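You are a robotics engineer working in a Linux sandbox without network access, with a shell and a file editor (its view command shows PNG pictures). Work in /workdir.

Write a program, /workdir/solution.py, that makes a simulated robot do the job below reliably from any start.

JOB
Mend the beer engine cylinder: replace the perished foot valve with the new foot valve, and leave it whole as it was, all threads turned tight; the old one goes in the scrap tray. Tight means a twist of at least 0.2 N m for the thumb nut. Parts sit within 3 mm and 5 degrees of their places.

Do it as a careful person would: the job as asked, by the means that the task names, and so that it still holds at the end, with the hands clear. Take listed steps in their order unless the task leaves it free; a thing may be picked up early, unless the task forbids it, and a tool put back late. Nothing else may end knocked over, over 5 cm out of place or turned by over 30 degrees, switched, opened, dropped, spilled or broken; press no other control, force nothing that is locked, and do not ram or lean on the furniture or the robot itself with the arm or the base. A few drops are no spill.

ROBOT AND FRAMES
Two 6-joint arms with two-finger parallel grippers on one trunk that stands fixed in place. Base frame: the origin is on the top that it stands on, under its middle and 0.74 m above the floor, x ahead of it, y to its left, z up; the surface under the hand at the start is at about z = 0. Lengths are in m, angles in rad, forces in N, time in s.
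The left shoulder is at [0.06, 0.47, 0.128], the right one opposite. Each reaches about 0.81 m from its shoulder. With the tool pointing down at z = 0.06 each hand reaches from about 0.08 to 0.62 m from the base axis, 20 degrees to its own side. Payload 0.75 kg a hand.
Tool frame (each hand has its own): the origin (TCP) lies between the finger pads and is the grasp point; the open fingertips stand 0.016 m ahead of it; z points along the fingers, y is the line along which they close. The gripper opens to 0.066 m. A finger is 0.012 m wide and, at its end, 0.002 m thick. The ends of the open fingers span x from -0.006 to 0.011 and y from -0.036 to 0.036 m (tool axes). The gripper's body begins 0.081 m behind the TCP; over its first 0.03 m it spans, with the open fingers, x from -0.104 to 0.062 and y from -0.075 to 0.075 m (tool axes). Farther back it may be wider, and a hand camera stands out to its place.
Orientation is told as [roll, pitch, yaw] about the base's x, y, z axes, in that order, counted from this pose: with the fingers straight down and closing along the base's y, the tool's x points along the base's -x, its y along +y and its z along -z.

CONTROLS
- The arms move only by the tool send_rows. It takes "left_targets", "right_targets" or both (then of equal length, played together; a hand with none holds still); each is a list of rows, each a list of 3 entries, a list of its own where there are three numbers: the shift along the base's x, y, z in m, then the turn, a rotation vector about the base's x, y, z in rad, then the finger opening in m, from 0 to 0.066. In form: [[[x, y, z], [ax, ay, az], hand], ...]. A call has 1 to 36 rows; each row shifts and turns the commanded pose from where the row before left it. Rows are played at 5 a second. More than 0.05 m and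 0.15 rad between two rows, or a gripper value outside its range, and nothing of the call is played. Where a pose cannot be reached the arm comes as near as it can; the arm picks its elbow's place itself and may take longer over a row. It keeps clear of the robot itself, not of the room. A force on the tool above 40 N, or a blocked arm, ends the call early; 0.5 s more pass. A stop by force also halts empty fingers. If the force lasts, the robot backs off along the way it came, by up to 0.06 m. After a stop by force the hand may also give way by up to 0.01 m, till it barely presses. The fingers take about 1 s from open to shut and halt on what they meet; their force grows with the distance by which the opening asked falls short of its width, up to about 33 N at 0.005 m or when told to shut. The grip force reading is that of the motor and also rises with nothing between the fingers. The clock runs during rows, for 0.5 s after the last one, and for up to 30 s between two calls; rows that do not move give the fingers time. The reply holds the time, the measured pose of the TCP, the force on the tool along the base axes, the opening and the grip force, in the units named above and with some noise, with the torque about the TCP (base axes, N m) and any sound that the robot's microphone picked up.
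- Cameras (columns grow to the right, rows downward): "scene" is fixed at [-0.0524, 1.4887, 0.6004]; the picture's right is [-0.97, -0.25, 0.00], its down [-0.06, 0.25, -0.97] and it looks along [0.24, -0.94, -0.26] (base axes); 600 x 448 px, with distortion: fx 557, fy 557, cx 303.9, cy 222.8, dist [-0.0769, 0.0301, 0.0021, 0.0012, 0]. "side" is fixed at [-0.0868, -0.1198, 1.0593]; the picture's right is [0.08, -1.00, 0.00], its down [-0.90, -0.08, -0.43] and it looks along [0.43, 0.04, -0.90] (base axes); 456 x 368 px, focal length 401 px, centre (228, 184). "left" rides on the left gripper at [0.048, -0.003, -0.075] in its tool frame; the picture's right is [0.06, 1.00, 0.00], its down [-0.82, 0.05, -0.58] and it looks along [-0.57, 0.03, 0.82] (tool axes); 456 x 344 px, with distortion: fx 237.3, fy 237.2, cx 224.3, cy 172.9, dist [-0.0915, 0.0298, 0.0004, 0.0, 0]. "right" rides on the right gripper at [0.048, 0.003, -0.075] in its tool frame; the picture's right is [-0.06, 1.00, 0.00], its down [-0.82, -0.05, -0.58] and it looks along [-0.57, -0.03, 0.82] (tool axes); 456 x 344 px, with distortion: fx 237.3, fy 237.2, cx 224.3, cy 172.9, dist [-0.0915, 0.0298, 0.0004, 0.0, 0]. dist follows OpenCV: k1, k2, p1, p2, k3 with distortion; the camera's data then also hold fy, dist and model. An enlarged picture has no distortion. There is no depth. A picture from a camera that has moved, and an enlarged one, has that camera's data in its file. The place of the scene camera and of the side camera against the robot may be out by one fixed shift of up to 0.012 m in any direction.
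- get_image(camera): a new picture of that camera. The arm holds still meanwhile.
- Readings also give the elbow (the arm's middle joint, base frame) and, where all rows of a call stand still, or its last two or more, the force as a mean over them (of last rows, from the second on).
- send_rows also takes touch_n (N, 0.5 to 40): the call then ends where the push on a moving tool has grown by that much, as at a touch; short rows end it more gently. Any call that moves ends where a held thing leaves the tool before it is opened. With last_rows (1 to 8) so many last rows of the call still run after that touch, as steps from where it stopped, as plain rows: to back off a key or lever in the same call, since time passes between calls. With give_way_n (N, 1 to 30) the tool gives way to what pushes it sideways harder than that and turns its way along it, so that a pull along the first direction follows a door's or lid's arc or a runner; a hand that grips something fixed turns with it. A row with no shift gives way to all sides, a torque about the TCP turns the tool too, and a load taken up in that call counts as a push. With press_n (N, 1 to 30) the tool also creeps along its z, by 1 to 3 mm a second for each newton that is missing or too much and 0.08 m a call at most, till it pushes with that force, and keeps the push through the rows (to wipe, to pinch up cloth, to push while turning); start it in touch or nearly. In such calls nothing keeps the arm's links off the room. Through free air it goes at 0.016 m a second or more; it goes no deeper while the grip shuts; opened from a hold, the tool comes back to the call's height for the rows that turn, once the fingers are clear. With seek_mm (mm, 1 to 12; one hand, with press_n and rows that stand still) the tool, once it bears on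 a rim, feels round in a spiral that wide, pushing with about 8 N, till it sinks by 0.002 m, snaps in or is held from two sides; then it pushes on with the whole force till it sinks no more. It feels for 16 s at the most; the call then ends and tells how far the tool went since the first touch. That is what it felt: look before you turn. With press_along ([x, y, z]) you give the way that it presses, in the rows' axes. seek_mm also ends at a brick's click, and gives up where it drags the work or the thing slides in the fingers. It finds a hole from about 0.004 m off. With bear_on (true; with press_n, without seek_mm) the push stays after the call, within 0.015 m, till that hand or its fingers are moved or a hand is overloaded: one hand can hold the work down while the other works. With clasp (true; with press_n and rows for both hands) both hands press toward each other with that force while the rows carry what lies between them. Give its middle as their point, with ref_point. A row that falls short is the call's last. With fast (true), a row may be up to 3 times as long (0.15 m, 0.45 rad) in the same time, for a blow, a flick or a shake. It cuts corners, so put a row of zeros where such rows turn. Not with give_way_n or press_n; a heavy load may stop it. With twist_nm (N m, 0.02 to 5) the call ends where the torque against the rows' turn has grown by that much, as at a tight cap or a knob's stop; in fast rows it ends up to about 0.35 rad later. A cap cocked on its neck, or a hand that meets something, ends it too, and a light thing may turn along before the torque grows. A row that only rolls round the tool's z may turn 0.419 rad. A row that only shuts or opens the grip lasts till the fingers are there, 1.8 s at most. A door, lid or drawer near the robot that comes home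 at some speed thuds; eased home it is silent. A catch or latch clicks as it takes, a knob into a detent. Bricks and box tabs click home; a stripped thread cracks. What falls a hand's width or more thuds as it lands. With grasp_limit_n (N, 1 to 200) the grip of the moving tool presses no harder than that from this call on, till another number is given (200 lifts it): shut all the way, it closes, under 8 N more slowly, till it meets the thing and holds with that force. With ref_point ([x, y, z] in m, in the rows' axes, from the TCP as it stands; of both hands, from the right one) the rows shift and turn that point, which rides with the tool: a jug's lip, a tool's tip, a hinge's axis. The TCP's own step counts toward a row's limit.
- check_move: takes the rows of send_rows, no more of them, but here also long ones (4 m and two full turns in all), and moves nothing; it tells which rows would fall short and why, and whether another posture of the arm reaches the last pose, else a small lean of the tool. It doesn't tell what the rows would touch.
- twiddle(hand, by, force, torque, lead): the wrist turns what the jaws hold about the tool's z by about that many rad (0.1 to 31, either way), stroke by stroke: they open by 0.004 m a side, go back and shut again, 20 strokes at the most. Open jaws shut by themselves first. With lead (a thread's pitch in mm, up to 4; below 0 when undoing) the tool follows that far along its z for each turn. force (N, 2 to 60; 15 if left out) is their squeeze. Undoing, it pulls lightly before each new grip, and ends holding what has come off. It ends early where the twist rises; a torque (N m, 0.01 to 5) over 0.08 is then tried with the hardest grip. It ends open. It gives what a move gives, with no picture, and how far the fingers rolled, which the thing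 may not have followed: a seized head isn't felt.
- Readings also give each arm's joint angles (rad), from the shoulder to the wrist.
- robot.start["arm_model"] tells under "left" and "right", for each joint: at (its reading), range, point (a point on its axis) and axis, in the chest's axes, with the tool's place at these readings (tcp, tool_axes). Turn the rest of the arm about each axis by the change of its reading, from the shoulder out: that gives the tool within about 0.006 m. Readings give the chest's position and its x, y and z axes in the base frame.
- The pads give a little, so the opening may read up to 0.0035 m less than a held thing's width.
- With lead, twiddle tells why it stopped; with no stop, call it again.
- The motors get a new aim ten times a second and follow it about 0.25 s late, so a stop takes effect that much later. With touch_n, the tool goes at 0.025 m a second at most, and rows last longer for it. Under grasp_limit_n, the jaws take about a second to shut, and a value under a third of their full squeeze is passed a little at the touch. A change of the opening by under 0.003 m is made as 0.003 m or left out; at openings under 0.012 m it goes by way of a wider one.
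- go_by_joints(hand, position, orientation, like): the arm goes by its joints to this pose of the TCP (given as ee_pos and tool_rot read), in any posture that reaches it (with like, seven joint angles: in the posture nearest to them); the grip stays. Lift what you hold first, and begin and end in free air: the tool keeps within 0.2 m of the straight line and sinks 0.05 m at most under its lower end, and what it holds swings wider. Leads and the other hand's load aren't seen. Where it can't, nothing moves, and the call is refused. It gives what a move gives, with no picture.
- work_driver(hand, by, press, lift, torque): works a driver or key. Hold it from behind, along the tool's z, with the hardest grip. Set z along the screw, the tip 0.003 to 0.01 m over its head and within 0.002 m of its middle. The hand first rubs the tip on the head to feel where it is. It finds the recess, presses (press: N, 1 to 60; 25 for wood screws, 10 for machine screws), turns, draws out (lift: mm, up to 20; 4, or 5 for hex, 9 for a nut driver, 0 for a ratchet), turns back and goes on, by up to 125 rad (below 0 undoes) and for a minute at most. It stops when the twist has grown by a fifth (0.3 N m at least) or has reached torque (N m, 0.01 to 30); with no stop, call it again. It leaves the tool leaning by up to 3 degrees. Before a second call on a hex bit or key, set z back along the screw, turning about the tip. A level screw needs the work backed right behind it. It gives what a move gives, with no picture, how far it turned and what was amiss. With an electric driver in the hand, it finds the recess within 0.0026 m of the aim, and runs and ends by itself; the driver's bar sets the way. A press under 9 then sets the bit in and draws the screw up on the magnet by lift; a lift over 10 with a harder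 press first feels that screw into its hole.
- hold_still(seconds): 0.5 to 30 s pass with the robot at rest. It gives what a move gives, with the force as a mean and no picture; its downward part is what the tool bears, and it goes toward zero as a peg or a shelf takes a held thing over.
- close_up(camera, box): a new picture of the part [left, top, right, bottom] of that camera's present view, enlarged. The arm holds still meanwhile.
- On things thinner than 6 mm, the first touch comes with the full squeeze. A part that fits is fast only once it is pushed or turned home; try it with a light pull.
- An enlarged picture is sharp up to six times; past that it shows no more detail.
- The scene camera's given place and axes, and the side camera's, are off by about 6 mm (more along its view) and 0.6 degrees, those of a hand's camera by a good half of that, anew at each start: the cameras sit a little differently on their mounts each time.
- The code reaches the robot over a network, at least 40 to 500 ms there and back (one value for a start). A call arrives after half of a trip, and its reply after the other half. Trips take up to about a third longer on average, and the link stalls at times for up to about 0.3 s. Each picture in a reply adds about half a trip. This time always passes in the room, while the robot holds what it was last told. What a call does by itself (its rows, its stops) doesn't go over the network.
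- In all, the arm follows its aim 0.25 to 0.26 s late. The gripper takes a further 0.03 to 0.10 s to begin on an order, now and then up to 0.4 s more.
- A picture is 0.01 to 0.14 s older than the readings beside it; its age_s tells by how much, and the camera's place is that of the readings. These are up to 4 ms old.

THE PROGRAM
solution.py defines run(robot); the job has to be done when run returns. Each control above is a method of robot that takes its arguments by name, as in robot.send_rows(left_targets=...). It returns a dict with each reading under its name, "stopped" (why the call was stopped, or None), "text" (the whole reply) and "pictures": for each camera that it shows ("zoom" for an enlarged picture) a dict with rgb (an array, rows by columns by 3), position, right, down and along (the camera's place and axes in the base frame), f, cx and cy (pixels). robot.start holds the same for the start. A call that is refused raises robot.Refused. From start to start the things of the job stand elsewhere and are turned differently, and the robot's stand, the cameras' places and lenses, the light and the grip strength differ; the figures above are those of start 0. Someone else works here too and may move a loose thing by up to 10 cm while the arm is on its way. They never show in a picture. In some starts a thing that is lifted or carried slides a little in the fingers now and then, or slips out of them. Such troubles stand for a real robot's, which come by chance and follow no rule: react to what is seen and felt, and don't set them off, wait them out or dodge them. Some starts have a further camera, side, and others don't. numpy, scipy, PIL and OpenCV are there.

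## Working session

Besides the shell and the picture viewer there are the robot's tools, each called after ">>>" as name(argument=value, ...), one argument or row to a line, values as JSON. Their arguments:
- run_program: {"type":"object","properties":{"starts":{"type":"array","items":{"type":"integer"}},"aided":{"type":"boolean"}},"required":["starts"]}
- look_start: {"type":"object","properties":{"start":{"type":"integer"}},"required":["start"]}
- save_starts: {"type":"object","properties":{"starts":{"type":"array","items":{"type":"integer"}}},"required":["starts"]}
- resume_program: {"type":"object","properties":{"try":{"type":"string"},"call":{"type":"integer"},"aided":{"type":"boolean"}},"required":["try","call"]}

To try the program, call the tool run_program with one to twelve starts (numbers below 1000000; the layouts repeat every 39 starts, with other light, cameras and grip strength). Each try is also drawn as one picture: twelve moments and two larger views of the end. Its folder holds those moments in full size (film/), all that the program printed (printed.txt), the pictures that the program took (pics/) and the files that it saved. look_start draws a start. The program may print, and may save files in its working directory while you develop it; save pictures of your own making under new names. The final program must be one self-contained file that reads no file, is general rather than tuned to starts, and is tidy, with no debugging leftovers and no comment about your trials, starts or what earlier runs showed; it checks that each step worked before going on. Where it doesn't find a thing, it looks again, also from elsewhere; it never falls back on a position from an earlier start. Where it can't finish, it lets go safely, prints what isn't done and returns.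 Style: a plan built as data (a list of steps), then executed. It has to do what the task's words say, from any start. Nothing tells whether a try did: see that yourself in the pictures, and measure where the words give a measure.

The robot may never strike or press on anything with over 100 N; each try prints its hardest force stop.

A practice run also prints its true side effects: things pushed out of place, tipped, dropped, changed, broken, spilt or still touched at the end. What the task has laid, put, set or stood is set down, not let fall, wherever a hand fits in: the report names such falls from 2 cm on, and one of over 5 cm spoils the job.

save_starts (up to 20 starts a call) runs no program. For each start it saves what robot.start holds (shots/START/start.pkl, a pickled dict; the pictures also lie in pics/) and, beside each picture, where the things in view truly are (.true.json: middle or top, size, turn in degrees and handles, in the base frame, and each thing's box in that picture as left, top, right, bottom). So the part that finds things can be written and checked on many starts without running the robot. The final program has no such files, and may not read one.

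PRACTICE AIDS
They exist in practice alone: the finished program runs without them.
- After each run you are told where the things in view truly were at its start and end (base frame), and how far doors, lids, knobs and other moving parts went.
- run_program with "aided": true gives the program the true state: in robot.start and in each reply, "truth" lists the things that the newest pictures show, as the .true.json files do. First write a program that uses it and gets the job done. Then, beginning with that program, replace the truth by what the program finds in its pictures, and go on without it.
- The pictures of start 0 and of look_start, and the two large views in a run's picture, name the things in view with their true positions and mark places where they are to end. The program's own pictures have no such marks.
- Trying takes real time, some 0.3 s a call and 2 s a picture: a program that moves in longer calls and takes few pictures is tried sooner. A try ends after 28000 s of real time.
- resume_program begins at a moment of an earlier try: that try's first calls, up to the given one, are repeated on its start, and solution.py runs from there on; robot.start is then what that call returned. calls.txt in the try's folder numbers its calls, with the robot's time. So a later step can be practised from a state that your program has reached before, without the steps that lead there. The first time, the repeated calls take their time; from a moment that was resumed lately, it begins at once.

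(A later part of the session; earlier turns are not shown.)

```bash
cd /workdir && cat src/d_arm.py src/e_bench.py
```

```text
# ---------------------------------------------------------------- the arm

JOINTS = [0, 1, 3, 4, 5, 6]


class Chain:
    """The arm's joints as the readings have them."""

    def __init__(self, model, chest):
        self.at = np.array(model["at"])[JOINTS]
        self.axes = unit(np.array(model["axis"])[JOINTS])
        self.points = np.array(model["point"])[JOINTS] + chest
        self.limits = np.array(model["range"])[JOINTS]
        self.tool = pose(np.array(model["tcp"]) + chest, Rotation.from_matrix(np.array(model["tool_axes"]).T).as_matrix())
        self.span = np.linalg.norm(np.diff(self.points[[1, 2, 4]], axis=0), axis=1).sum()
        self.wrist = apply(inv(self.tool), self.points[4])

    def frames(self, q):
        """Each joint's axis, a point on it, and the tool's pose."""
        T, axes, points = np.eye(4), [], []
        for axis, point, R in zip(self.axes, self.points, rot(self.axes * (q - self.at)[:, None])):
            axes.append(T[:3, :3] @ axis)
            points.append(apply(T, point))
            T = T @ pose(point - R @ point, R)
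        return np.array(axes), np.array(points), T @ self.tool

    def jacobian(self, q):
        axes, points, tool = self.frames(q)
        return np.vstack([np.cross(axes, tool[:3, 3] - points).T, axes.T])

    def solve(self, goal):
        """Joint angles for a tool pose with the elbow up, or None where they don't reach it with room to spare."""
        away = apply(goal, self.wrist) - self.points[1]
        if np.linalg.norm(away) > self.span - 0.005 or np.hypot(*away[:2]) < 0.11:
            return None
        heading = np.arctan2(away[1], away[0])
        q = np.array([heading * self.axes[0, 2], 0, 1.5, 0, 1.6, wrap(tool_angles(goal)[0] - heading) * self.axes[5, 2]])
        for _ in range(25):
            miss = gap_between(self.frames(q)[2], goal)
            if np.abs(miss).max() < 1e-4:
                q[5] = wrap(q[5])
                return q if (q > self.limits[:, 0] + 0.04).all() and (q < self.limits[:, 1] - 0.04).all() else None
            J = self.jacobian(q)
            q = q + np.clip(np.linalg.solve(J.T @ J + 1e-5 * np.eye(6), J.T @ miss), -0.4, 0.4)
        return None


class Calibration:
    """What lies between the readings and the truth, fitted to the hand camera's sights of the base and the fingers.

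    Its numbers: 6 joint offsets, 4 joints' give under weight, the arm's stand (3), the tool on the wrist (5),
    the camera on the tool (6), and the cylinder's base on the bench (3).
    """

    MEAN = np.r_[np.zeros(6), np.array([0.0, 0.1, 0.9, 0.3]) * DEG, np.zeros(17)]
    SPREAD = np.r_[0.02, 0.015, 0.015, 0.05, 0.03, 0.05, np.array([0.1, 0.2, 0.3, 0.3]) * DEG, 0.001, 0.003, 0.003,
                   0.0007, 0.0007, 0.001, 0.003, 0.003, [0.004] * 3, [0.006] * 3, 0.025, 0.025, 0.12]
    MOUNT, BENCH = slice(18, 24), slice(24, 27)

    def __init__(self, chain):
        self.chain, self.x = chain, self.MEAN.copy()
        self.cov = np.diag(self.SPREAD ** 2)
        self.guess = np.eye(4)
        self.sights, self.finger_sights = [], []

    @property
    def base(self):
        x, y, yaw = self.x[self.BENCH]
        return self.guess @ standing(x, y, 0, yaw)

    @property
    def mount(self):
        return nudged(np.eye(4), self.x[self.MOUNT])

    def levers(self, q):
        """The first 18 numbers' ways of moving the tool, as twists in the robot's axes."""
        axes, points, tool = self.chain.frames(q)
        weights = [(1, 0.8, (points[1] + points[2]) / 2), (2, 0.6, (points[2] + points[4]) / 2),
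                   (4, 0.4, (points[4] + points[5]) / 2), (5, 0.5, apply(tool, (-0.008, 0, -0.1)))]
        torque = [sum(np.cross(at - points[j], -9.81 * mass * UP) @ axes[j] for link, mass, at in weights if link >= j)
                  for j in range(1, 5)]
        turns = np.vstack([np.cross(points, axes).T, axes.T])
        return np.hstack([turns, turns[:, 1:5] * torque, adjoint(pose(points[1]))[:, 2:5], adjoint(tool)[:, :5]])

    def to_bench(self, levers):
        """The motion that takes a read pose to the true one, in the axes of the cylinder's base."""
        x, E = self.x, inv(self.base)
        stages = [levers[:, 10:13] @ x[10:13]]
        stages += [levers[:, j] * x[j] + (levers[:, 5 + j] * x[5 + j] if 1 <= j <= 4 else 0) for j in range(6)]
        for twist in stages + [levers[:, 13:18] @ x[13:18]]:
            shift, turn = twist[:3], twist[3:]
            E = E @ pose(shift + np.cross(turn, shift) / 2 + np.cross(turn, np.cross(turn, shift)) / 6, rot(turn))
        return E

    def camera(self, told, levers):
        return self.to_bench(levers) @ told @ self.mount

    def expect(self, told, levers):
        """The base in the camera's axes, and how the numbers move it."""
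        T = inv(self.camera(told, levers))
        return T, np.hstack([-adjoint(inv(self.base)) @ levers, -adjoint(inv(T)), np.eye(6)[:, [0, 1, 5]]])

    @staticmethod
    def wobble(T, size=1.0):
        """The covariance of what the numbers can't describe, for a thing at T in the camera's axes."""
        return doubt(T, pose((0, 0, 0.05)), [0.0004 * size] * 3, [0.002 * size] * 3)

    def solve(self):
        for _ in range(2):
            H = np.diag(self.SPREAD ** -2.0)
            g = H @ (self.MEAN - self.x)
            for k, (told, levers, fit) in enumerate(self.sights):
                T, J = self.expect(told, levers)
                newest = k == len(self.sights) - 1
                info = np.linalg.solve(np.eye(6) + fit.info @ self.wobble(T, 0.25 if newest else 1.0), fit.info)
                miss = step_between(T, fit.T)
                if not newest and k > 1:
                    info = info / (1 + miss @ info @ miss / 40)
                H += J.T @ info @ J
                g += J.T @ info @ miss
            for nominal, fit in self.finger_sights:
                T = inv(nominal @ self.mount)
                J = -adjoint(inv(T))
                H[self.MOUNT, self.MOUNT] += J.T @ fit.info @ J
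                g[self.MOUNT] += J.T @ fit.info @ step_between(T, fit.T)
            self.cov = np.linalg.inv(H)
            self.x = self.x + self.cov @ g


class Arm:
    """The left arm, moved and measured in true poses on the bench."""

    def __init__(self, robot):
        self.robot, self.reply = robot, robot.start
        self.chain = Chain(robot.start["arm_model"]["left"], np.array(robot.start["chest position"]))
        self.cal = Calibration(self.chain)
        self.asked, self.aim = OPEN, -UP
        self.play = np.array([0.006, 0.008, 0.008, 0.0025, 0.0025, 0.004])
        self.lag, self.way = np.zeros(6), np.zeros(6)

    @property
    def q(self):
        return np.array(self.reply["left_joint angles"])[JOINTS]

    @property
    def read(self):
        return pose(self.reply["left_ee_pos"], Rotation.from_euler("xyz", self.reply["left_tool_rot"]).as_matrix() @ TOOL_DOWN)

    @property
    def to_bench(self):
        return self.cal.to_bench(self.cal.levers(self.q))

    @property
    def tool(self):
        return self.to_bench @ self.read

    @property
    def waist(self):
        return apply(inv(self.cal.base), self.chain.points[0]) * (1, 1, 0)

    @property
    def opening(self):
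        return self.reply["left_opening"]

    def heading(self, place):
        away = place - self.waist
        return np.arctan2(away[1], away[0])

    def call(self, control, **arguments):
        try:
            self.reply = getattr(self.robot, control)(**arguments)
        except self.robot.Refused as refusal:
            raise Trouble(f"a move was refused ({refusal})")
        return self.reply["stopped"]

    def rows(self, steps, **options):
        """Play rows of shift and turn. A stop is a trouble unless one was asked for; returns whether that came."""
        for first in range(0, len(steps), 36):
            some = steps[first:first + 36]
            stopped = self.call("send_rows", left_targets=[[s[:3].tolist(), s[3:].tolist(), self.asked] for s in some], **options)
            if stopped:
                log("   STOP", stopped)  #D
                if "now the measured" in stopped:
                    self.aim = self.read[:3, 2]
                if "twist_nm" in options and "torque" in stopped:
                    return True
                raise Trouble(f"the arm was stopped ({stopped})")
            for step in some:
                self.aim = rot(step[3:]) @ self.aim
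        return False

    def grip(self, opening):
        self.asked = float(opening)
        self.rows([np.zeros(6)] * 2)

    def reading_for(self, goal):
        """The pose and joint angles that are read when the tool is truly at goal; None where it can't be."""
        read = inv(self.to_bench) @ goal
        for _ in range(2):
            q = self.chain.solve(read)
            if q is None:
                return None, None
            read = inv(self.cal.to_bench(self.cal.levers(q))) @ goal
        return read, q

    def turn_to(self, q):
        """About how far the tool's yaw changes on the way to these joint angles."""
        return sum((q[j] - self.q[j]) * self.chain.axes[j, 2] for j in (0, 5))

    def take_up(self, change):
        """What the joints' commands need beyond a change of their angles to get through their friction."""
        way = np.sign(change)
        moving = np.abs(change) > (0.0004, 0.0004, 0.0004, 0.001, 0.001, 0.002)
        return moving * way * np.maximum(self.play - way * self.lag, 0.0007)

    def note_lag(self, asked, moved):
        """Follow where each joint stands in its dead band, and learn the band's width from reversals."""
        self.lag = self.lag + asked - moved
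        for j in np.flatnonzero(np.abs(moved) > 0.0015):
            way = np.sign(moved[j])
            if way == -self.way[j] and abs(moved[j]) < 0.03:
                self.play[j] = np.clip(self.play[j] + 0.2 * (way * self.lag[j] - self.play[j]), 0.001, 0.016)
            self.way[j], self.lag[j] = way, way * self.play[j]
        self.lag = np.clip(self.lag, -2 * self.play, 2 * self.play)

    def reckon_lag(self, q, steps):
        """Work out where steps from these joint angles have left each joint in its dead band."""
        for step in steps:
            change = np.linalg.solve(self.chain.jacobian(q), step)
            q, lag = q + change, self.lag + change
            self.lag, self.way = np.clip(lag, -self.play, self.play), np.sign(lag) * (np.abs(lag) > 1.5 * self.play)

    def go(self, goal, speed=0.15, arch=((0, 1), (0, 0)), touching=False):
        """One straight move; arch gives heights above that line at shares of its length."""
        start, turn = self.read, 0.0
        end = inv(self.to_bench) @ goal
        short = close(start, end, 0.02, 0.1)
        read, q = (None, None) if short else self.reading_for(goal)
        if q is not None:
            end, turn = read, self.turn_to(q)
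        shares, heights = np.array(arch, float)
        rate = gap_between(*between(start, end, turn, (0.5, 0.51))) * 100
        legs = np.outer(np.diff(shares), rate) + np.outer(np.diff(heights), np.eye(6)[2])
        times = np.r_[0, np.cumsum(np.maximum(np.linalg.norm(legs[:, :3], axis=1) / (speed / 5),
                                              np.linalg.norm(legs[:, 3:], axis=1) / 0.11) + 1e-9)]
        ticks = np.linspace(0, times[-1], int(np.ceil(times[-1])) + 1)
        path = [raised(T, height) for T, height in
                zip(between(start, end, turn, np.interp(ticks, times, shares)), np.interp(ticks, times, heights))]
        steps = [gap_between(a, b) for a, b in zip(path, path[1:])]
        q, J = self.q, self.chain.jacobian(self.q)
        change = np.linalg.solve(J, steps[0]) * len(steps)
        extra = self.take_up(change)
        steps[0] = steps[0] + J @ extra
        self.rows(steps)
        if short and not touching:
            self.note_lag(change + extra, np.linalg.solve(J, gap_between(start, self.read)))
        else:
            self.reckon_lag(q, steps)

    def plumb(self, goal, speed=0.08):
        """Straight up or down to goal, in stages that each make up for the last one's drift."""
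        height = self.tool[2, 3] - goal[2, 3]
        for left in np.linspace(height, 0, int(abs(height) / 0.045) + 2)[1:]:
            self.go(raised(goal, left), speed)

    def trim(self, goal, point):
        """Bring a point that rides with the tool over its goal with the wrist alone, which has the least friction."""
        J, start, end = self.chain.jacobian(self.q), self.read, inv(self.to_bench) @ goal
        lever = np.vstack([(J[:3] + np.cross(J[3:].T, start[:3, :3] @ point).T)[:2], J[5]])
        miss = np.r_[(apply(end, point) - apply(start, point))[:2], gap_between(start, end)[5]]
        change = np.r_[0, 0, 0, np.linalg.solve(lever[:, 3:], miss)]
        asked = np.clip(change, -0.03, 0.03) + self.take_up(change)
        self.rows([J @ asked])
        self.note_lag(asked, np.linalg.solve(J, gap_between(start, self.read)))

    def settle(self, goal, within=0.0008, point=(0, 0, TIP_Z), speed=0.04):
        """Go to goal and correct until the point is over its place."""
        below = 0.0
        for attempt in range(8):
            miss, turn = apply(goal, point) - apply(self.tool, point), gap_between(self.tool, goal)[3:]
            if attempt > 1 and max(miss[2], below) < -0.003:
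                raise Trouble("something is in the way of the hand")
            below = miss[2]
            if abs(below) > 0.0015 or attempt < 4 and (np.hypot(*miss[:2]) > 0.002 or np.hypot(*turn[:2]) > 0.9 * DEG):
                self.go(goal, speed)
            elif np.hypot(*miss[:2]) > within or abs(turn[2]) > 0.002 + 12 * within:
                self.trim(goal, point)
            else:
                return

    def descend(self, goal, within=0.0008):
        """Bring the open fingers down round a thing, having first lined them up above it."""
        above = raised(goal, 0.022)
        if self.tool[2, 3] > goal[2, 3] + 0.009:
            self.plumb(above)
            self.settle(above, 0.001)
        self.settle(goal, within, speed=0.03)

    def roll(self, angle, rise=0.0, rate=0.41, **options):
        """Turn the wrist alone; a positive angle turns clockwise, seen from above."""
        n = max(int(np.ceil(abs(angle) / rate)), 1)
        return self.rows([np.r_[UP * rise, self.aim * angle] / n] * n, **options)

    def take_aim(self):
        """Order the present pose outright, after which the commanded way of the tool's z is known."""
        read = self.read
        self.call("go_by_joints", hand="left", position=read[:3, 3].tolist(), like=np.insert(self.q, 2, 0.0).tolist(),
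                  orientation=Rotation.from_matrix(read[:3, :3] @ TOOL_DOWN).as_euler("xyz").tolist())
        self.aim = read[:3, 2]


class Eye:
    """The left hand's camera."""

    def __init__(self, arm):
        self.arm = arm
        self.lens = View(arm.robot.start["pictures"]["left"])
        self.mounts = [inv(arm.read) @ self.lens.told]

    @property
    def nominal(self):
        return nudged(self.mounts[0], np.median([step_between(self.mounts[0], m) for m in self.mounts], 0))

    @property
    def mount(self):
        return self.nominal @ self.arm.cal.mount

    def picture(self, points=None, margin=10):
        """A picture, enlarged to these points if there are any, with the camera's true pose."""
        arm = self.arm
        if points is None:
            view = View(arm.robot.get_image(camera="left")["pictures"]["left"])
        else:
            pixels = self.lens.project(apply(inv(arm.tool @ self.mount), points))
            size = np.array([self.lens.width, self.lens.height])
            lo, hi = np.clip(pixels.min(0) - margin, 0, size), np.clip(pixels.max(0) + margin, 0, size)
            half = size / 2 * np.clip(((hi - lo) / size).max(), 1 / 5, 1)
            middle = np.clip((lo + hi) / 2, half, size - half)
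            box = [int(round(v)) for v in (*(middle - half), *(middle + half))]
            view = View(arm.robot.close_up(camera="left", box=box)["pictures"]["zoom"])
        if len(self.mounts) < 15:
            self.mounts.append(inv(arm.read) @ view.told)
        return view, arm.cal.camera(view.told, arm.cal.levers(arm.q))


# ---------------------------------------------------------------- the bench

CELL, HALF = 0.004, 0.6


def grid(middle, half, step):
    side = np.arange(-half, half + step / 2, step)
    return np.stack(np.meshgrid(middle[0] + side, middle[1] + side, [0.0], indexing="ij"), -1)[:, :, 0]


def distance_to(mask):
    return cv2.distanceTransform((~mask).astype(np.uint8), cv2.DIST_L2, 5) * CELL


def by_seat(name, T, within=0.008):
    return name in SEATS and np.hypot(*(T - SEATS[name])[:2, 3]) < within and tilt_of(T) < 60 * DEG


class Bench:
    """Where the things are, in the axes of the cylinder's base, and the room that they leave."""

    def __init__(self):
        self.floor = grid((0, 0), HALF, CELL)
        self.bare = np.zeros(self.floor.shape[:2], bool)
        self.things, self.last, self.reliefs = {}, {}, {}

    def note(self, name, T):
        self.things[name] = self.last[name] = T
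        self.reliefs.clear()

    def forget(self, name):
        self.reliefs.clear()
        return self.things.pop(name, None)

    def on_cylinder(self, name):
        """Whether a part is in or straight above its seat."""
        T = self.things[name]
        return name == "base" or (by_seat(name, T) and tilt_of(T) < UPRIGHT)

    def in_tray(self, name):
        middle = apply(inv(self.things["tray"]) @ self.things[name], KINDS[name].middle)
        return np.abs(middle / (0.05, 0.036, 0.035)).max() < 1

    def cells(self, points):
        return tuple(np.clip(np.round((points[:, :2] + HALF) / CELL).astype(int), 0, len(self.floor) - 1).T)

    def relief(self, margin=0.0, but=()):
        """The height of the highest thing within margin of each cell."""
        key = margin, tuple(but)
        if key not in self.reliefs:
            if margin:
                size = 2 * round(margin / CELL) + 1
                heights = cv2.dilate(self.relief(0.0, but), cv2.getStructuringElement(cv2.MORPH_ELLIPSE, (size, size)))
            else:
                heights = np.full(self.bare.shape, -0.002, np.float32)
                for name in set(self.things) - set(but):
                    points = apply(self.things[name], KINDS[name].skin)
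                    np.maximum.at(heights, self.cells(points), points[:, 2].astype(np.float32))
            self.reliefs[key] = heights
        return self.reliefs[key]

    def rise(self, points, margin, but=()):
        """How far points have to rise to be above everything within margin of them."""
        return (self.relief(margin, but)[self.cells(points)] - points[:, 2]).max()

    def room(self, points, but=()):
        """The widest of some margins that points keep from everything."""
        return next((m for m in (0.028, 0.02, 0.012, 0.008, CELL, CELL / 4) if self.rise(points, m, but) < 0), 0.0)

    def ledges(self):
        """The places on other things where a fallen part may come to lie."""
        tops = (("cover", 0.016, (0, 0.04, 0)), ("base", 0.034, (0, 0.04, 0)), ("tray", 0.004, (0.022, 0, 0)))
        return [apply(self.things[name], UP * height + side * np.array(aside))
                for name, height, aside in tops if name in self.things for side in (1, -1)]

    def sunk(self, name, T):
        """How deep a thing at T would reach into what it lies on."""
        lowest = -KINDS[name].depth(T)
        top = self.relief(0.0, (name,))[self.cells(apply(T, [KINDS[name].middle]))][0]
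        return (top if 0 < top < lowest + 0.01 and not by_seat(name, T) else 0) - lowest

    def mistaken(self, name, T, eye):
        """Whether what is seen at T, away from its seat, is another thing: it is inside that, or in line with its axis."""
        middle = apply(T, [KINDS[name].middle])
        others = [(KINDS[other], place) for other, place in self.things.items() if other != name]
        axes = [([Round(0.005, 0, 2 * kind.middle[2])], place) for kind, place in others if isinstance(kind, Part)]
        inside = hidden(middle, middle + UP * 1e-5, [(kind.solids, place) for kind, place in others], 0.003)
        return not by_seat(name, T) and (inside[0] or name in SEATS and hidden(2 * middle - eye, eye, axes)[0])

    def scan(self, view, camera, odd, covered):
        """Note which of the cells that a picture shows are bare wood."""
        seen = apply(inv(camera), self.floor)
        pixels = view.project(seen)
        shown = view.inside(pixels, 4) & (np.linalg.norm(seen, axis=-1) < 0.6)
        shown &= sample(covered.astype(np.float32), pixels) == 0
        self.bare[shown] = sample(odd, pixels)[shown] < 0.5

    def free_place(self, name, waist, elbow_room):
        """The best place to stand a part: on bare wood, in easy reach, and out of the way of the work; or None."""
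        part, relief = KINDS[name], self.relief(0.0, (name,))
        reach = np.linalg.norm(self.floor - waist, axis=-1)
        around = distance_to(~self.bare | (relief > 0)) - part.radius
        slack = [around - 0.03, reach - 0.23, 0.46 - reach]
        if part.tall:
            slack.append(distance_to(relief > TALL) - part.radius - 0.05 - elbow_room)
            slack += [np.linalg.norm(self.floor - self.things[site][:3, 3], axis=-1) - 0.15
                      for site in ("base", "new valve", "tray") if site in self.things]
        else:
            slack.append(distance_to(relief > TALL) - 0.1 - elbow_room)
        score = np.minimum(np.min(slack, 0), 0.01) - 0.06 * np.linalg.norm(self.floor, axis=-1)
        score[(around < 0.012) | (reach < 0.19) | (reach > 0.52)] = -np.inf
        return self.floor[np.unravel_index(score.argmax(), score.shape)] if np.isfinite(score.max()) else None
```

```bash
cd /workdir && cat src/f_hand.py src/g_sight.py
```

```text
# ---------------------------------------------------------------- getting about

HEADROOM = 0.045


class Hand:
    """Moves the hand, and what it holds, clear of the things on the bench."""

    def __init__(self, arm, bench):
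        self.arm, self.bench = arm, bench
        self.held = self.hold = self.width = None

    @property
    def load(self):
        """The held part's solids, as the fingers squash them."""
        part, way = KINDS[self.held], self.hold[1, :3]
        squash = pose(axes=np.eye(3) - np.outer(way, way) * max(1 - (self.arm.opening + 0.0016) / self.width, 0))
        return [Placed(solid, squash) for solid in part.solids] if part.soft else part.solids

    def points(self, T, opening, load=True):
        """Points all over the hand and its load at T, the lower the farther they are from the fingertips."""
        points = hand_points(round(opening + 0.002, 2))
        slack = 0.04 * np.linalg.norm(points - UP * TIP_Z, axis=1)
        points = apply(T, points) - UP * slack[:, None]
        if self.held and load:
            return np.vstack([points, apply(T @ self.hold, KINDS[self.held].skin[::2])])
        return points

    def tool_for(self, T):
        """The tool's pose that has the held part's foot at T; down between the rods it can lean only a little."""
        part, tool = KINDS[self.held], T @ inv(self.hold)
        if by_seat(self.held, T, 0.02) and apply(SEATS[self.held], part.middle)[2] < 0.05:
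            proper = T @ inv(part.hold)
            turn = gap_between(proper, tool)[3:]
            axes = rot(unit(turn) * min(np.linalg.norm(turn), 2 * DEG)) @ proper[:3, :3]
            tool = pose(T[:3, 3] - axes @ self.hold[:3, 3], axes)
        return tool

    def off_bench(self, T, opening, level=0.0):
        """How far the tool has to rise from T for the fingertips to clear the bench, or a higher level."""
        return max(level + 0.0005 - self.points(T, opening, False)[:, 2].min(), 0.0)

    def hover(self, T, opening, least=0.0, but=()):
        """T, raised till the hand and its load are well above everything near them."""
        points = self.points(T, opening)
        return raised(T, max(self.bench.rise(points, 0.024, but) + 0.013, HEADROOM - points[:, 2].min(), least))

    def posture(self, T):
        """The joint angles for T, or None where the arm falls short or its links would touch something."""
        q = self.arm.reading_for(T)[1]
        if q is None:
            return None
        shoulder, elbow, wrist = apply(self.arm.to_bench, self.arm.chain.frames(q)[1][[1, 2, 4]])
        links = np.vstack([spaced((shoulder + elbow) / 2, elbow, 0.01), spaced(elbow, wrist, 0.01)])
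        return q if self.bench.rise(links - UP * 0.035, 0.04, ("arm's foot",)) < 0 else None

    def choose(self, options, opening, but=(), least=CELL):
        """Of options, each a tool pose, a penalty and a value, the value of the one that is easiest to get at, or None."""
        ranked = []
        for T, penalty, value in options:
            room = self.bench.room(self.points(T, opening, False), but)
            roll = wrap(tool_angles(T)[0] - self.arm.heading(T[:3, 3])) * self.arm.chain.axes[5, 2]
            if room >= least:
                ranked.append((penalty + 0.024 / room + 0.1 * abs(roll - self.arm.q[5]) + 0.05 * roll ** 2, T, value, room))
        for _, T, value, room in sorted(ranked, key=lambda entry: entry[0]):
            if self.posture(T) is not None and self.posture(self.hover(T, opening, 0.02)) is not None:
                log(f"   choose room {room} yaw {dg(tool_angles(T)[0])} lean {dg(tool_angles(T)[1])} at {mm(T[:3, 3])}")  #D
                return value
        return None

    def rise(self):
        """Straight up into free air, and away from the mast, which is too tall to get over."""
        arm = self.arm
        top = self.hover(arm.tool, arm.opening, but=("mast",))
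        if top[2, 3] > arm.tool[2, 3] + 0.005:
            arm.plumb(top)
        if self.hover(top, OPEN)[2, 3] > 0.5 > top[2, 3]:
            away = unit((top - self.bench.things["mast"])[:3, 3] * (1, 1, 0))
            arm.go(self.hover(pose(0.04 * away) @ top, arm.opening, but=("mast",)))

    def arch(self, start, goal, turn, opening):
        """The heights above the straight way that clear everything on it, or None if they are out of reach."""
        shares = np.linspace(0, 1, int(np.linalg.norm(gap_between(start, goal)[:3]) / 0.015 + abs(turn) / 0.12) + 4)
        line = between(start, goal, turn, shares)
        need = np.array([self.hover(T, opening)[2, 3] for T in line])
        need[1:-1] = np.max([need[:-2], need[1:-1], need[2:]], 0)
        tops = np.minimum(np.maximum.accumulate(need), np.maximum.accumulate(need[::-1])[::-1])
        heights = tops - [T[2, 3] for T in line]
        for T, height in list(zip(line, heights))[2:-1:3]:
            if self.posture(spin_about(raised(T, height), self.arm.heading(T[:3, 3]))) is None:
                return None
        return np.r_[0, shares, 1], np.r_[0, heights, 0]

    def route(self, goal, opening):
        """Legs over everything on the way to a goal in free air; where that is out of reach, by a nearer way."""
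        arm, q = self.arm, self.posture(goal)
        if q is None:
            return None
        start, turn = arm.tool, arm.turn_to(q)
        arch = self.arch(start, goal, turn, opening)
        if arch is not None:
            return [(goal, arch)]
        yaw = tool_angles(between(start, goal, turn, [0.5])[0])[0]
        for share in (0, 1, 0.5):
            for reach in (0.33, 0.26, 0.4):
                place = arm.waist + reach * unit((start + (goal - start) * share)[:3, 3] * (1, 1, 0) - arm.waist)
                via = self.hover(pose(place, tool_axes(yaw)), opening)
                legs = [(b, self.arch(a, b, turn / 2, opening)) for a, b in ((start, via), (via, goal))]
                if self.posture(via) is not None and all(arch is not None for _, arch in legs):
                    log("   via", mm(via[:3, 3]))  #D
                    return legs
        return None

    def reach(self, goal, opening=None):
        """Go to a goal in free air, if there is a way; returns whether there is."""
        self.rise()
        legs = self.route(goal, max(self.arm.opening, opening or 0))
        for T, arch in legs or ():
            self.arm.asked = self.arm.asked if opening is None else opening
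            self.arm.go(T, arch=arch)
        return legs is not None

    def travel(self, goal, opening=None):
        if not self.reach(goal, opening):
            raise Trouble("the arm finds no way there")

    def shut(self, name, width):
        """Grip a part, and take it off the bench's list."""
        self.arm.grip(0)
        log(f"   shut on {name}: {mm(self.arm.opening)}")  #D
        if not width - (max(0.35 * width, 0.005) if KINDS[name].soft else 0.005) < self.arm.opening < width + 0.003:
            raise Trouble(f"the fingers did not get the {name}")
        hold = inv(self.arm.tool) @ self.bench.forget(name)
        gripped = apply(hold, UP * apply(inv(hold), PADS)[2])
        self.held, self.hold, self.width = name, pose((0, -gripped[1], 0)) @ hold, width

    def let_go(self, opening):
        self.bench.note(self.held, self.arm.tool @ self.hold)
        self.held = None
        self.arm.grip(opening)


def spin_about(T, yaw):
    """The tool pose T, turned about its own z to this yaw."""
    return pose(T[:3, 3], tool_axes(yaw, tool_angles(T)[1]))


# ---------------------------------------------------------------- looking

SIDES = ((0, 8), (65, 10), (-65, 10), (0, 24), (120, 0), (-120, 0), (0, -8))
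SWEEP = ((0.18, 0.2), (0.0, 0.2), (-0.12, 0.05), (0.03, -0.15), (0.15, 0.0), (0.13, -0.22), (-0.15, -0.12))


class Lookout:
    """Finds the things with the hand's camera, and keeps the arm's calibration."""

    def __init__(self, hand):
        self.hand, self.arm, self.bench = hand, hand.arm, hand.bench
        self.eye, self.wood = Eye(hand.arm), None
        self.landmark = CYLINDER.solids
        self.hopes = {name: np.ones(self.bench.bare.shape) for name in KINDS}

    def screens(self, camera, but=()):
        """All that may hide something from the camera, in its axes."""
        tool, hand = inv(self.eye.mount), self.hand
        bodies = [(fingers(self.arm.opening, 0.0007), tool)]
        if hand.held and hand.held not in but:
            bodies.append((hand.load, tool @ hand.hold))
        return bodies + [(KINDS[name].solids, inv(camera) @ T) for name, T in self.bench.things.items() if name not in but]

    def stand_off(self, target, turn, lean, distance=0.33):
        """Bring the camera to where it sees target from one side; returns whether the arm gets there."""
        T = pose(axes=tool_axes(self.arm.heading(target) + turn * DEG)) @ pitched(-lean * DEG)
        ahead = self.eye.mount[:3, 3] + distance * np.array([-np.sin(18 * DEG), 0, np.cos(18 * DEG)])
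        return self.hand.reach(self.hand.hover(pose(target - apply(T, ahead)) @ T, OPEN), None if self.hand.held else OPEN)

    def views(self, target, distance=0.3):
        """Stand off from target on one side after another."""
        return (True for turn, lean in SIDES if self.stand_off(target, turn, lean, distance))

    def sight(self, picture=None):
        """Correct the calibration by a sight of the cylinder's base; returns whether it was recognised."""
        cal, whole = self.arm.cal, self.landmark is CYLINDER.solids
        view, camera = picture or self.eye.picture(BASE.skin[::40], 25 if len(cal.sights) < 3 else 6)
        levers = cal.levers(self.arm.q)
        T, J = cal.expect(view.told, levers)
        others = self.screens(camera, self.bench.things if whole else ("base",))
        fit = locate(view, self.landmark, T, J @ cal.cov @ J.T + cal.wobble(T, 2), others)
        dev_fit("sight", view, self.landmark, T, fit, others, inv(self.eye.mount))  #D
        if fit.share < 0.5 or fit.count < 40:
            return False
        cal.sights.append((view.told, levers, fit))
        cal.solve()
        return True

    def sight_fingers(self):
        """Correct the camera's place on the hand by a sight of the fingertips against bare wood."""
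        arm, cal = self.arm, self.arm.cal
        arm.grip(0.035)
        view, _ = self.eye.picture(apply(arm.tool, [(0.01, y, z) for y in (-0.026, 0.026) for z in (TIP_Z, -0.012)]), 15)
        T = inv(self.eye.mount)
        A = adjoint(inv(T))
        fit = locate(view, fingers(arm.opening), T, A @ cal.cov[cal.MOUNT, cal.MOUNT] @ A.T + cal.wobble(T, 0.5))
        dev_fit("fingers", view, fingers(arm.opening), T, fit, ())  #D
        if fit.share < 0.5:
            return False
        cal.finger_sights.append((self.eye.nominal, fit))
        cal.solve()
        return True

    def find_cylinder(self):
        """Look over the bench from high up, and make the cylinder's base the origin."""
        arm, cal = self.arm, self.arm.cal
        for heading, lean in ((-55, 10), (-25, 10), (-85, 10), (-55, 25), (-55, -3)):
            arm.go(standing(*arm.waist[:2], 0.33, heading * DEG) @ pose((0.22, 0, 0), TOOL_DOWN) @ pitched(-lean * DEG))
            view, camera = self.eye.picture()
            self.wood = np.median(view.tint[:view.height // 4], (0, 1)) if self.wood is None else self.wood
            mask, shown = view.likeness(self.wood, CYLINDER.tint), ~view.covered(self.screens(camera))
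            for T in likely_poses(view, camera, mask, shown, CYLINDER, grid(camera[:3, 3], 0.45, 0.005).reshape(-1, 3), 5):
                cal.guess = T
                if self.sight((view, camera)):
                    return
                cal.guess = np.eye(4)
        raise Trouble("the cylinder was not found")

    def has_tint(self, view, kind, T, others):
        """Whether a thing that is known by its tint shows it, at T in the camera's axes."""
        if kind.tint is None:
            return True
        marks = apply(T, kind.marks)
        pixels = view.project(marks[~hidden(marks, np.zeros(3), others)])
        return sample(view.likeness(self.wood, kind.tint), pixels).sum() > 0.15 * view.inside(pixels).sum()

    def fit(self, name, guesses, picture=None, shift=0.003, turn=2.0):
        """Fit a thing at the best of some guesses and note its pose; returns whether it was recognised."""
        kind, searching = KINDS[name], len(guesses) > 1
        view, camera = picture or self.eye.picture(np.vstack([apply(T, kind.skin[::11]) for T in guesses]), max(12, 2400 * shift))
        others = self.screens(camera, (name,))
        edges = view.tinted(self.wood, kind.tint) if kind.outline else view

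        def near(T):
            lift, lean = (0.004, 5 * DEG if tilt_of(T) > 0.2 else DEG) if isinstance(kind, Part) else (0.00005, 0.01 * DEG)
            spread = doubt(T, pose(apply(T, kind.marks.mean(0))), (shift, shift, lift), (lean, lean, turn * DEG))
            return locate(edges, kind.outline or kind.solids, inv(camera) @ T, spread, others, 1 if searching else 3)

        def merit(fit):
            T = camera @ fit.T
            if fit.count < kind.count or searching and self.bench.mistaken(name, T, camera[:3, 3]):
                return 0.0
            return fit.least - 15 * max(self.bench.sunk(name, T) - 0.004, 0)

        fits = [near(T) for T in guesses]
        for keep in (5, 2) if searching else (1,):
            fits = sorted(fits, key=merit)[-keep:]
            fits += [near(camera @ fit.T) for fit in fits if merit(fit) < kind.share + 0.1]
        fit = max(fits, key=lambda fit: (max(merit(fit) - kind.share, 0) * fit.count, merit(fit)))
        dev_fit(name, view, kind.outline or kind.solids, inv(camera) @ guesses[0], fit, others, camera=camera)  #D
        if merit(fit) < kind.share + 0.1 * searching or not self.has_tint(view, kind, fit.T, others):
            return False
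        T = camera @ fit.T
        back = (camera - T)[:3, 3]
        self.bench.note(name, pose(back / back[2] * max(self.bench.sunk(name, T) - 0.0015, 0)) @ T)
        return True

    def glance(self, wanted=(), around=(0, 0), half=0.45):
        """Take in all that the camera sees: the wanted things, if they are in view, and where the wood is bare."""
        view, camera = self.eye.picture()
        for name in wanted:
            kind, hope = KINDS[name], self.hopes[name]
            mask, shown = view.likeness(self.wood, kind.tint), ~view.covered(self.screens(camera))
            places = grid(around, half, max(0.003, kind.radius / 25)).reshape(-1, 3)
            places = places[np.linalg.norm(places - self.arm.waist, axis=1) < 0.72]
            for T in likely_poses(view, camera, mask, shown, kind, places, 3, lambda some: hope[self.bench.cells(some)]):
                spot = apply(T, kind.marks.mean(0)) * (1, 1, 0)
                guesses = [pose(spot - apply(rest, kind.marks.mean(0)) * (1, 1, 0)) @ rest for rest in kind.rests]
                if self.fit(name, guesses, (view, camera) if kind.radius > 0.1 else None, 0.006, 6):
                    break
                if not kind.tint:
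                    hope[np.linalg.norm(self.bench.floor - spot, axis=-1) < 0.016] *= 0.5
        self.bench.scan(view, camera, view.likeness(self.wood, None), view.covered(self.screens(camera)))
        dev_glance(self, view, camera)  #D

    def missing(self, names):
        return [name for name in names if name not in self.bench.things]

    def overviews(self):
        """Stand off from one stretch of the bench after another, and again from other sides."""
        return (True for (turn, lean), (x, y) in product(SIDES[:4], SWEEP)
                if self.stand_off(np.array([x, y, 0]), turn, lean + 6, 0.36))

    def sweep(self, needed):
        """Look over the bench till the needed things are found."""
        for looks, _ in enumerate(self.overviews(), 1):
            self.glance(self.missing(needed))
            if looks >= 4 and not self.missing(needed):
                return
        raise Trouble("not found: " + ", ".join(self.missing(needed)))

    def searches(self, name, last):
        """Look for a thing step by step: at its seat, toppled where it last was, round about, then all over the bench."""
        kind, seated = KINDS[name], by_seat(name, last, 0.03)
        place = apply(last, kind.middle) * (1, 1, 0)
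        ledges = [ledge for ledge in self.bench.ledges() if np.hypot(*(ledge - place)[:2]) < 0.09 and kind.radius < 0.03]
        for _ in self.views(place + UP * min(last[2, 3], ROD_TOP) / 2 * (np.hypot(*place[:2]) < 0.1)):
            for guesses in kind.perches(SEATS[name]) if seated else ():
                yield self.fit(name, guesses, None, 0.004, 6)
            yield self.fit(name, [pose((last - rest)[:3, 3] * (1, 1, 0)) @ rest for rest in kind.rests], None, 0.005, 6)
            yield self.glance([name], place, 0.3)
            for ledge in () if kind.tall else ledges:
                yield self.fit(name, [pose(ledge) @ rest for rest in kind.rests], None, 0.009, 6)
        for _ in self.overviews():
            yield self.glance([name])

    def borne_out(self, name):
        """Whether a thing that has just been found is also seen there from another side, if the arm reaches one."""
        T, seen = self.bench.things[name], []
        middle = apply(T, KINDS[name].middle)
        first = unit((self.arm.tool @ self.eye.mount)[:3, 3] - middle)
        for _ in self.views(middle):
            if unit((self.arm.tool @ self.eye.mount)[:3, 3] - middle) @ first < np.cos(15 * DEG):
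                seen.append(self.fit(name, [T]))
                if seen[-1] or len(seen) > 3:
                    break
        return any(seen) or not seen

    def find(self, name):
        """Find a thing that is not where it was; the likeliest places are those that were bare and are not yet tried."""
        self.bench.forget(name)
        self.hopes[name] = np.where(distance_to(self.bench.bare) < 0.005, 1.0, 0.5)
        log(f"   find {name}")  #D
        if DEV.get('nf'): raise Trouble("dev: no more searching")  #D
        for _ in self.searches(name, self.bench.last[name]):
            T = self.bench.things.get(name)
            if T is not None and (KINDS[name].tint or by_seat(name, T) or self.borne_out(name)):
                return
            self.bench.forget(name)
        raise Trouble(f"the {name} was not found")

    def confirm(self, name):
        """Look whether a thing is where it was; if it isn't, find it. Returns whether it was there."""
        T = self.bench.things[name]
        if not self.fit(name, [T]):
            self.find(name)
        return close(T, self.bench.things[name], 0.008, 0.2)

    def tray_is_empty(self):
        """Whether the scrap tray's floor is red all over."""
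        floor = grid((0, 0), 0.05, 0.001)[:, 16:-16].reshape(-1, 3) + UP * 0.004
        floor = apply(self.bench.things["tray"], floor)
        view, camera = self.eye.picture(floor)
        seen = apply(inv(camera), floor)
        pixels = view.project(seen[~hidden(seen, np.zeros(3), self.screens(camera, ("old valve",)))])
        redness = (sample(view.tint, pixels[view.inside(pixels)]) - self.wood) @ RED / np.dot(RED, RED)
        log("   not red", (redness < 0.35).sum(), len(redness))  #D
        return (redness < 0.35).sum() < 20

    def regard_load(self):
        """Measure how the held part sits in the fingers, in which it may have slid or swung; returns whether that is seen."""
        hand, part, mount = self.hand, KINDS[self.hand.held], self.eye.mount
        view, camera = self.eye.picture(apply(self.arm.tool @ hand.hold, part.skin[::7]), 16)
        others, down = self.screens(camera, (hand.held, *self.bench.things)), -self.arm.tool[2, :3]
        pads, fits = pose(PADS), []
        for swings in ((0,), (-4, 4, -9, 9, -15, 15)):
            for drop, swing in [(drop, swing) for drop in (0, 0.003, 0.006, 0.009) for swing in swings]:
                guess = pose(down * drop) @ pads @ pitched(swing * DEG) @ inv(pads) @ hand.hold
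                spread = doubt(guess, pads, (0.0012, 0.0005, 0.001), np.array([0.5, 0.5 if part.soft else 1.2, 1]) * DEG)
                fit = locate(view, hand.load, inv(mount) @ guess, spread, others, 1)
                fits.append((fit.share - 5 * drop - 0.06 * bool(swing), len(fits), fit))
            merit, _, fit = max(fits)
            if merit > 0.5:
                break
        dev_fit("held", view, hand.load, inv(mount) @ hand.hold, fit, others, camera=mount)  #D
        log("     ", np.round([f[0] for f in fits[:10]], 2))  #D
        if fit.share > 0.38:
            hand.hold = mount @ fit.T
        return fit.share > 0.38
```

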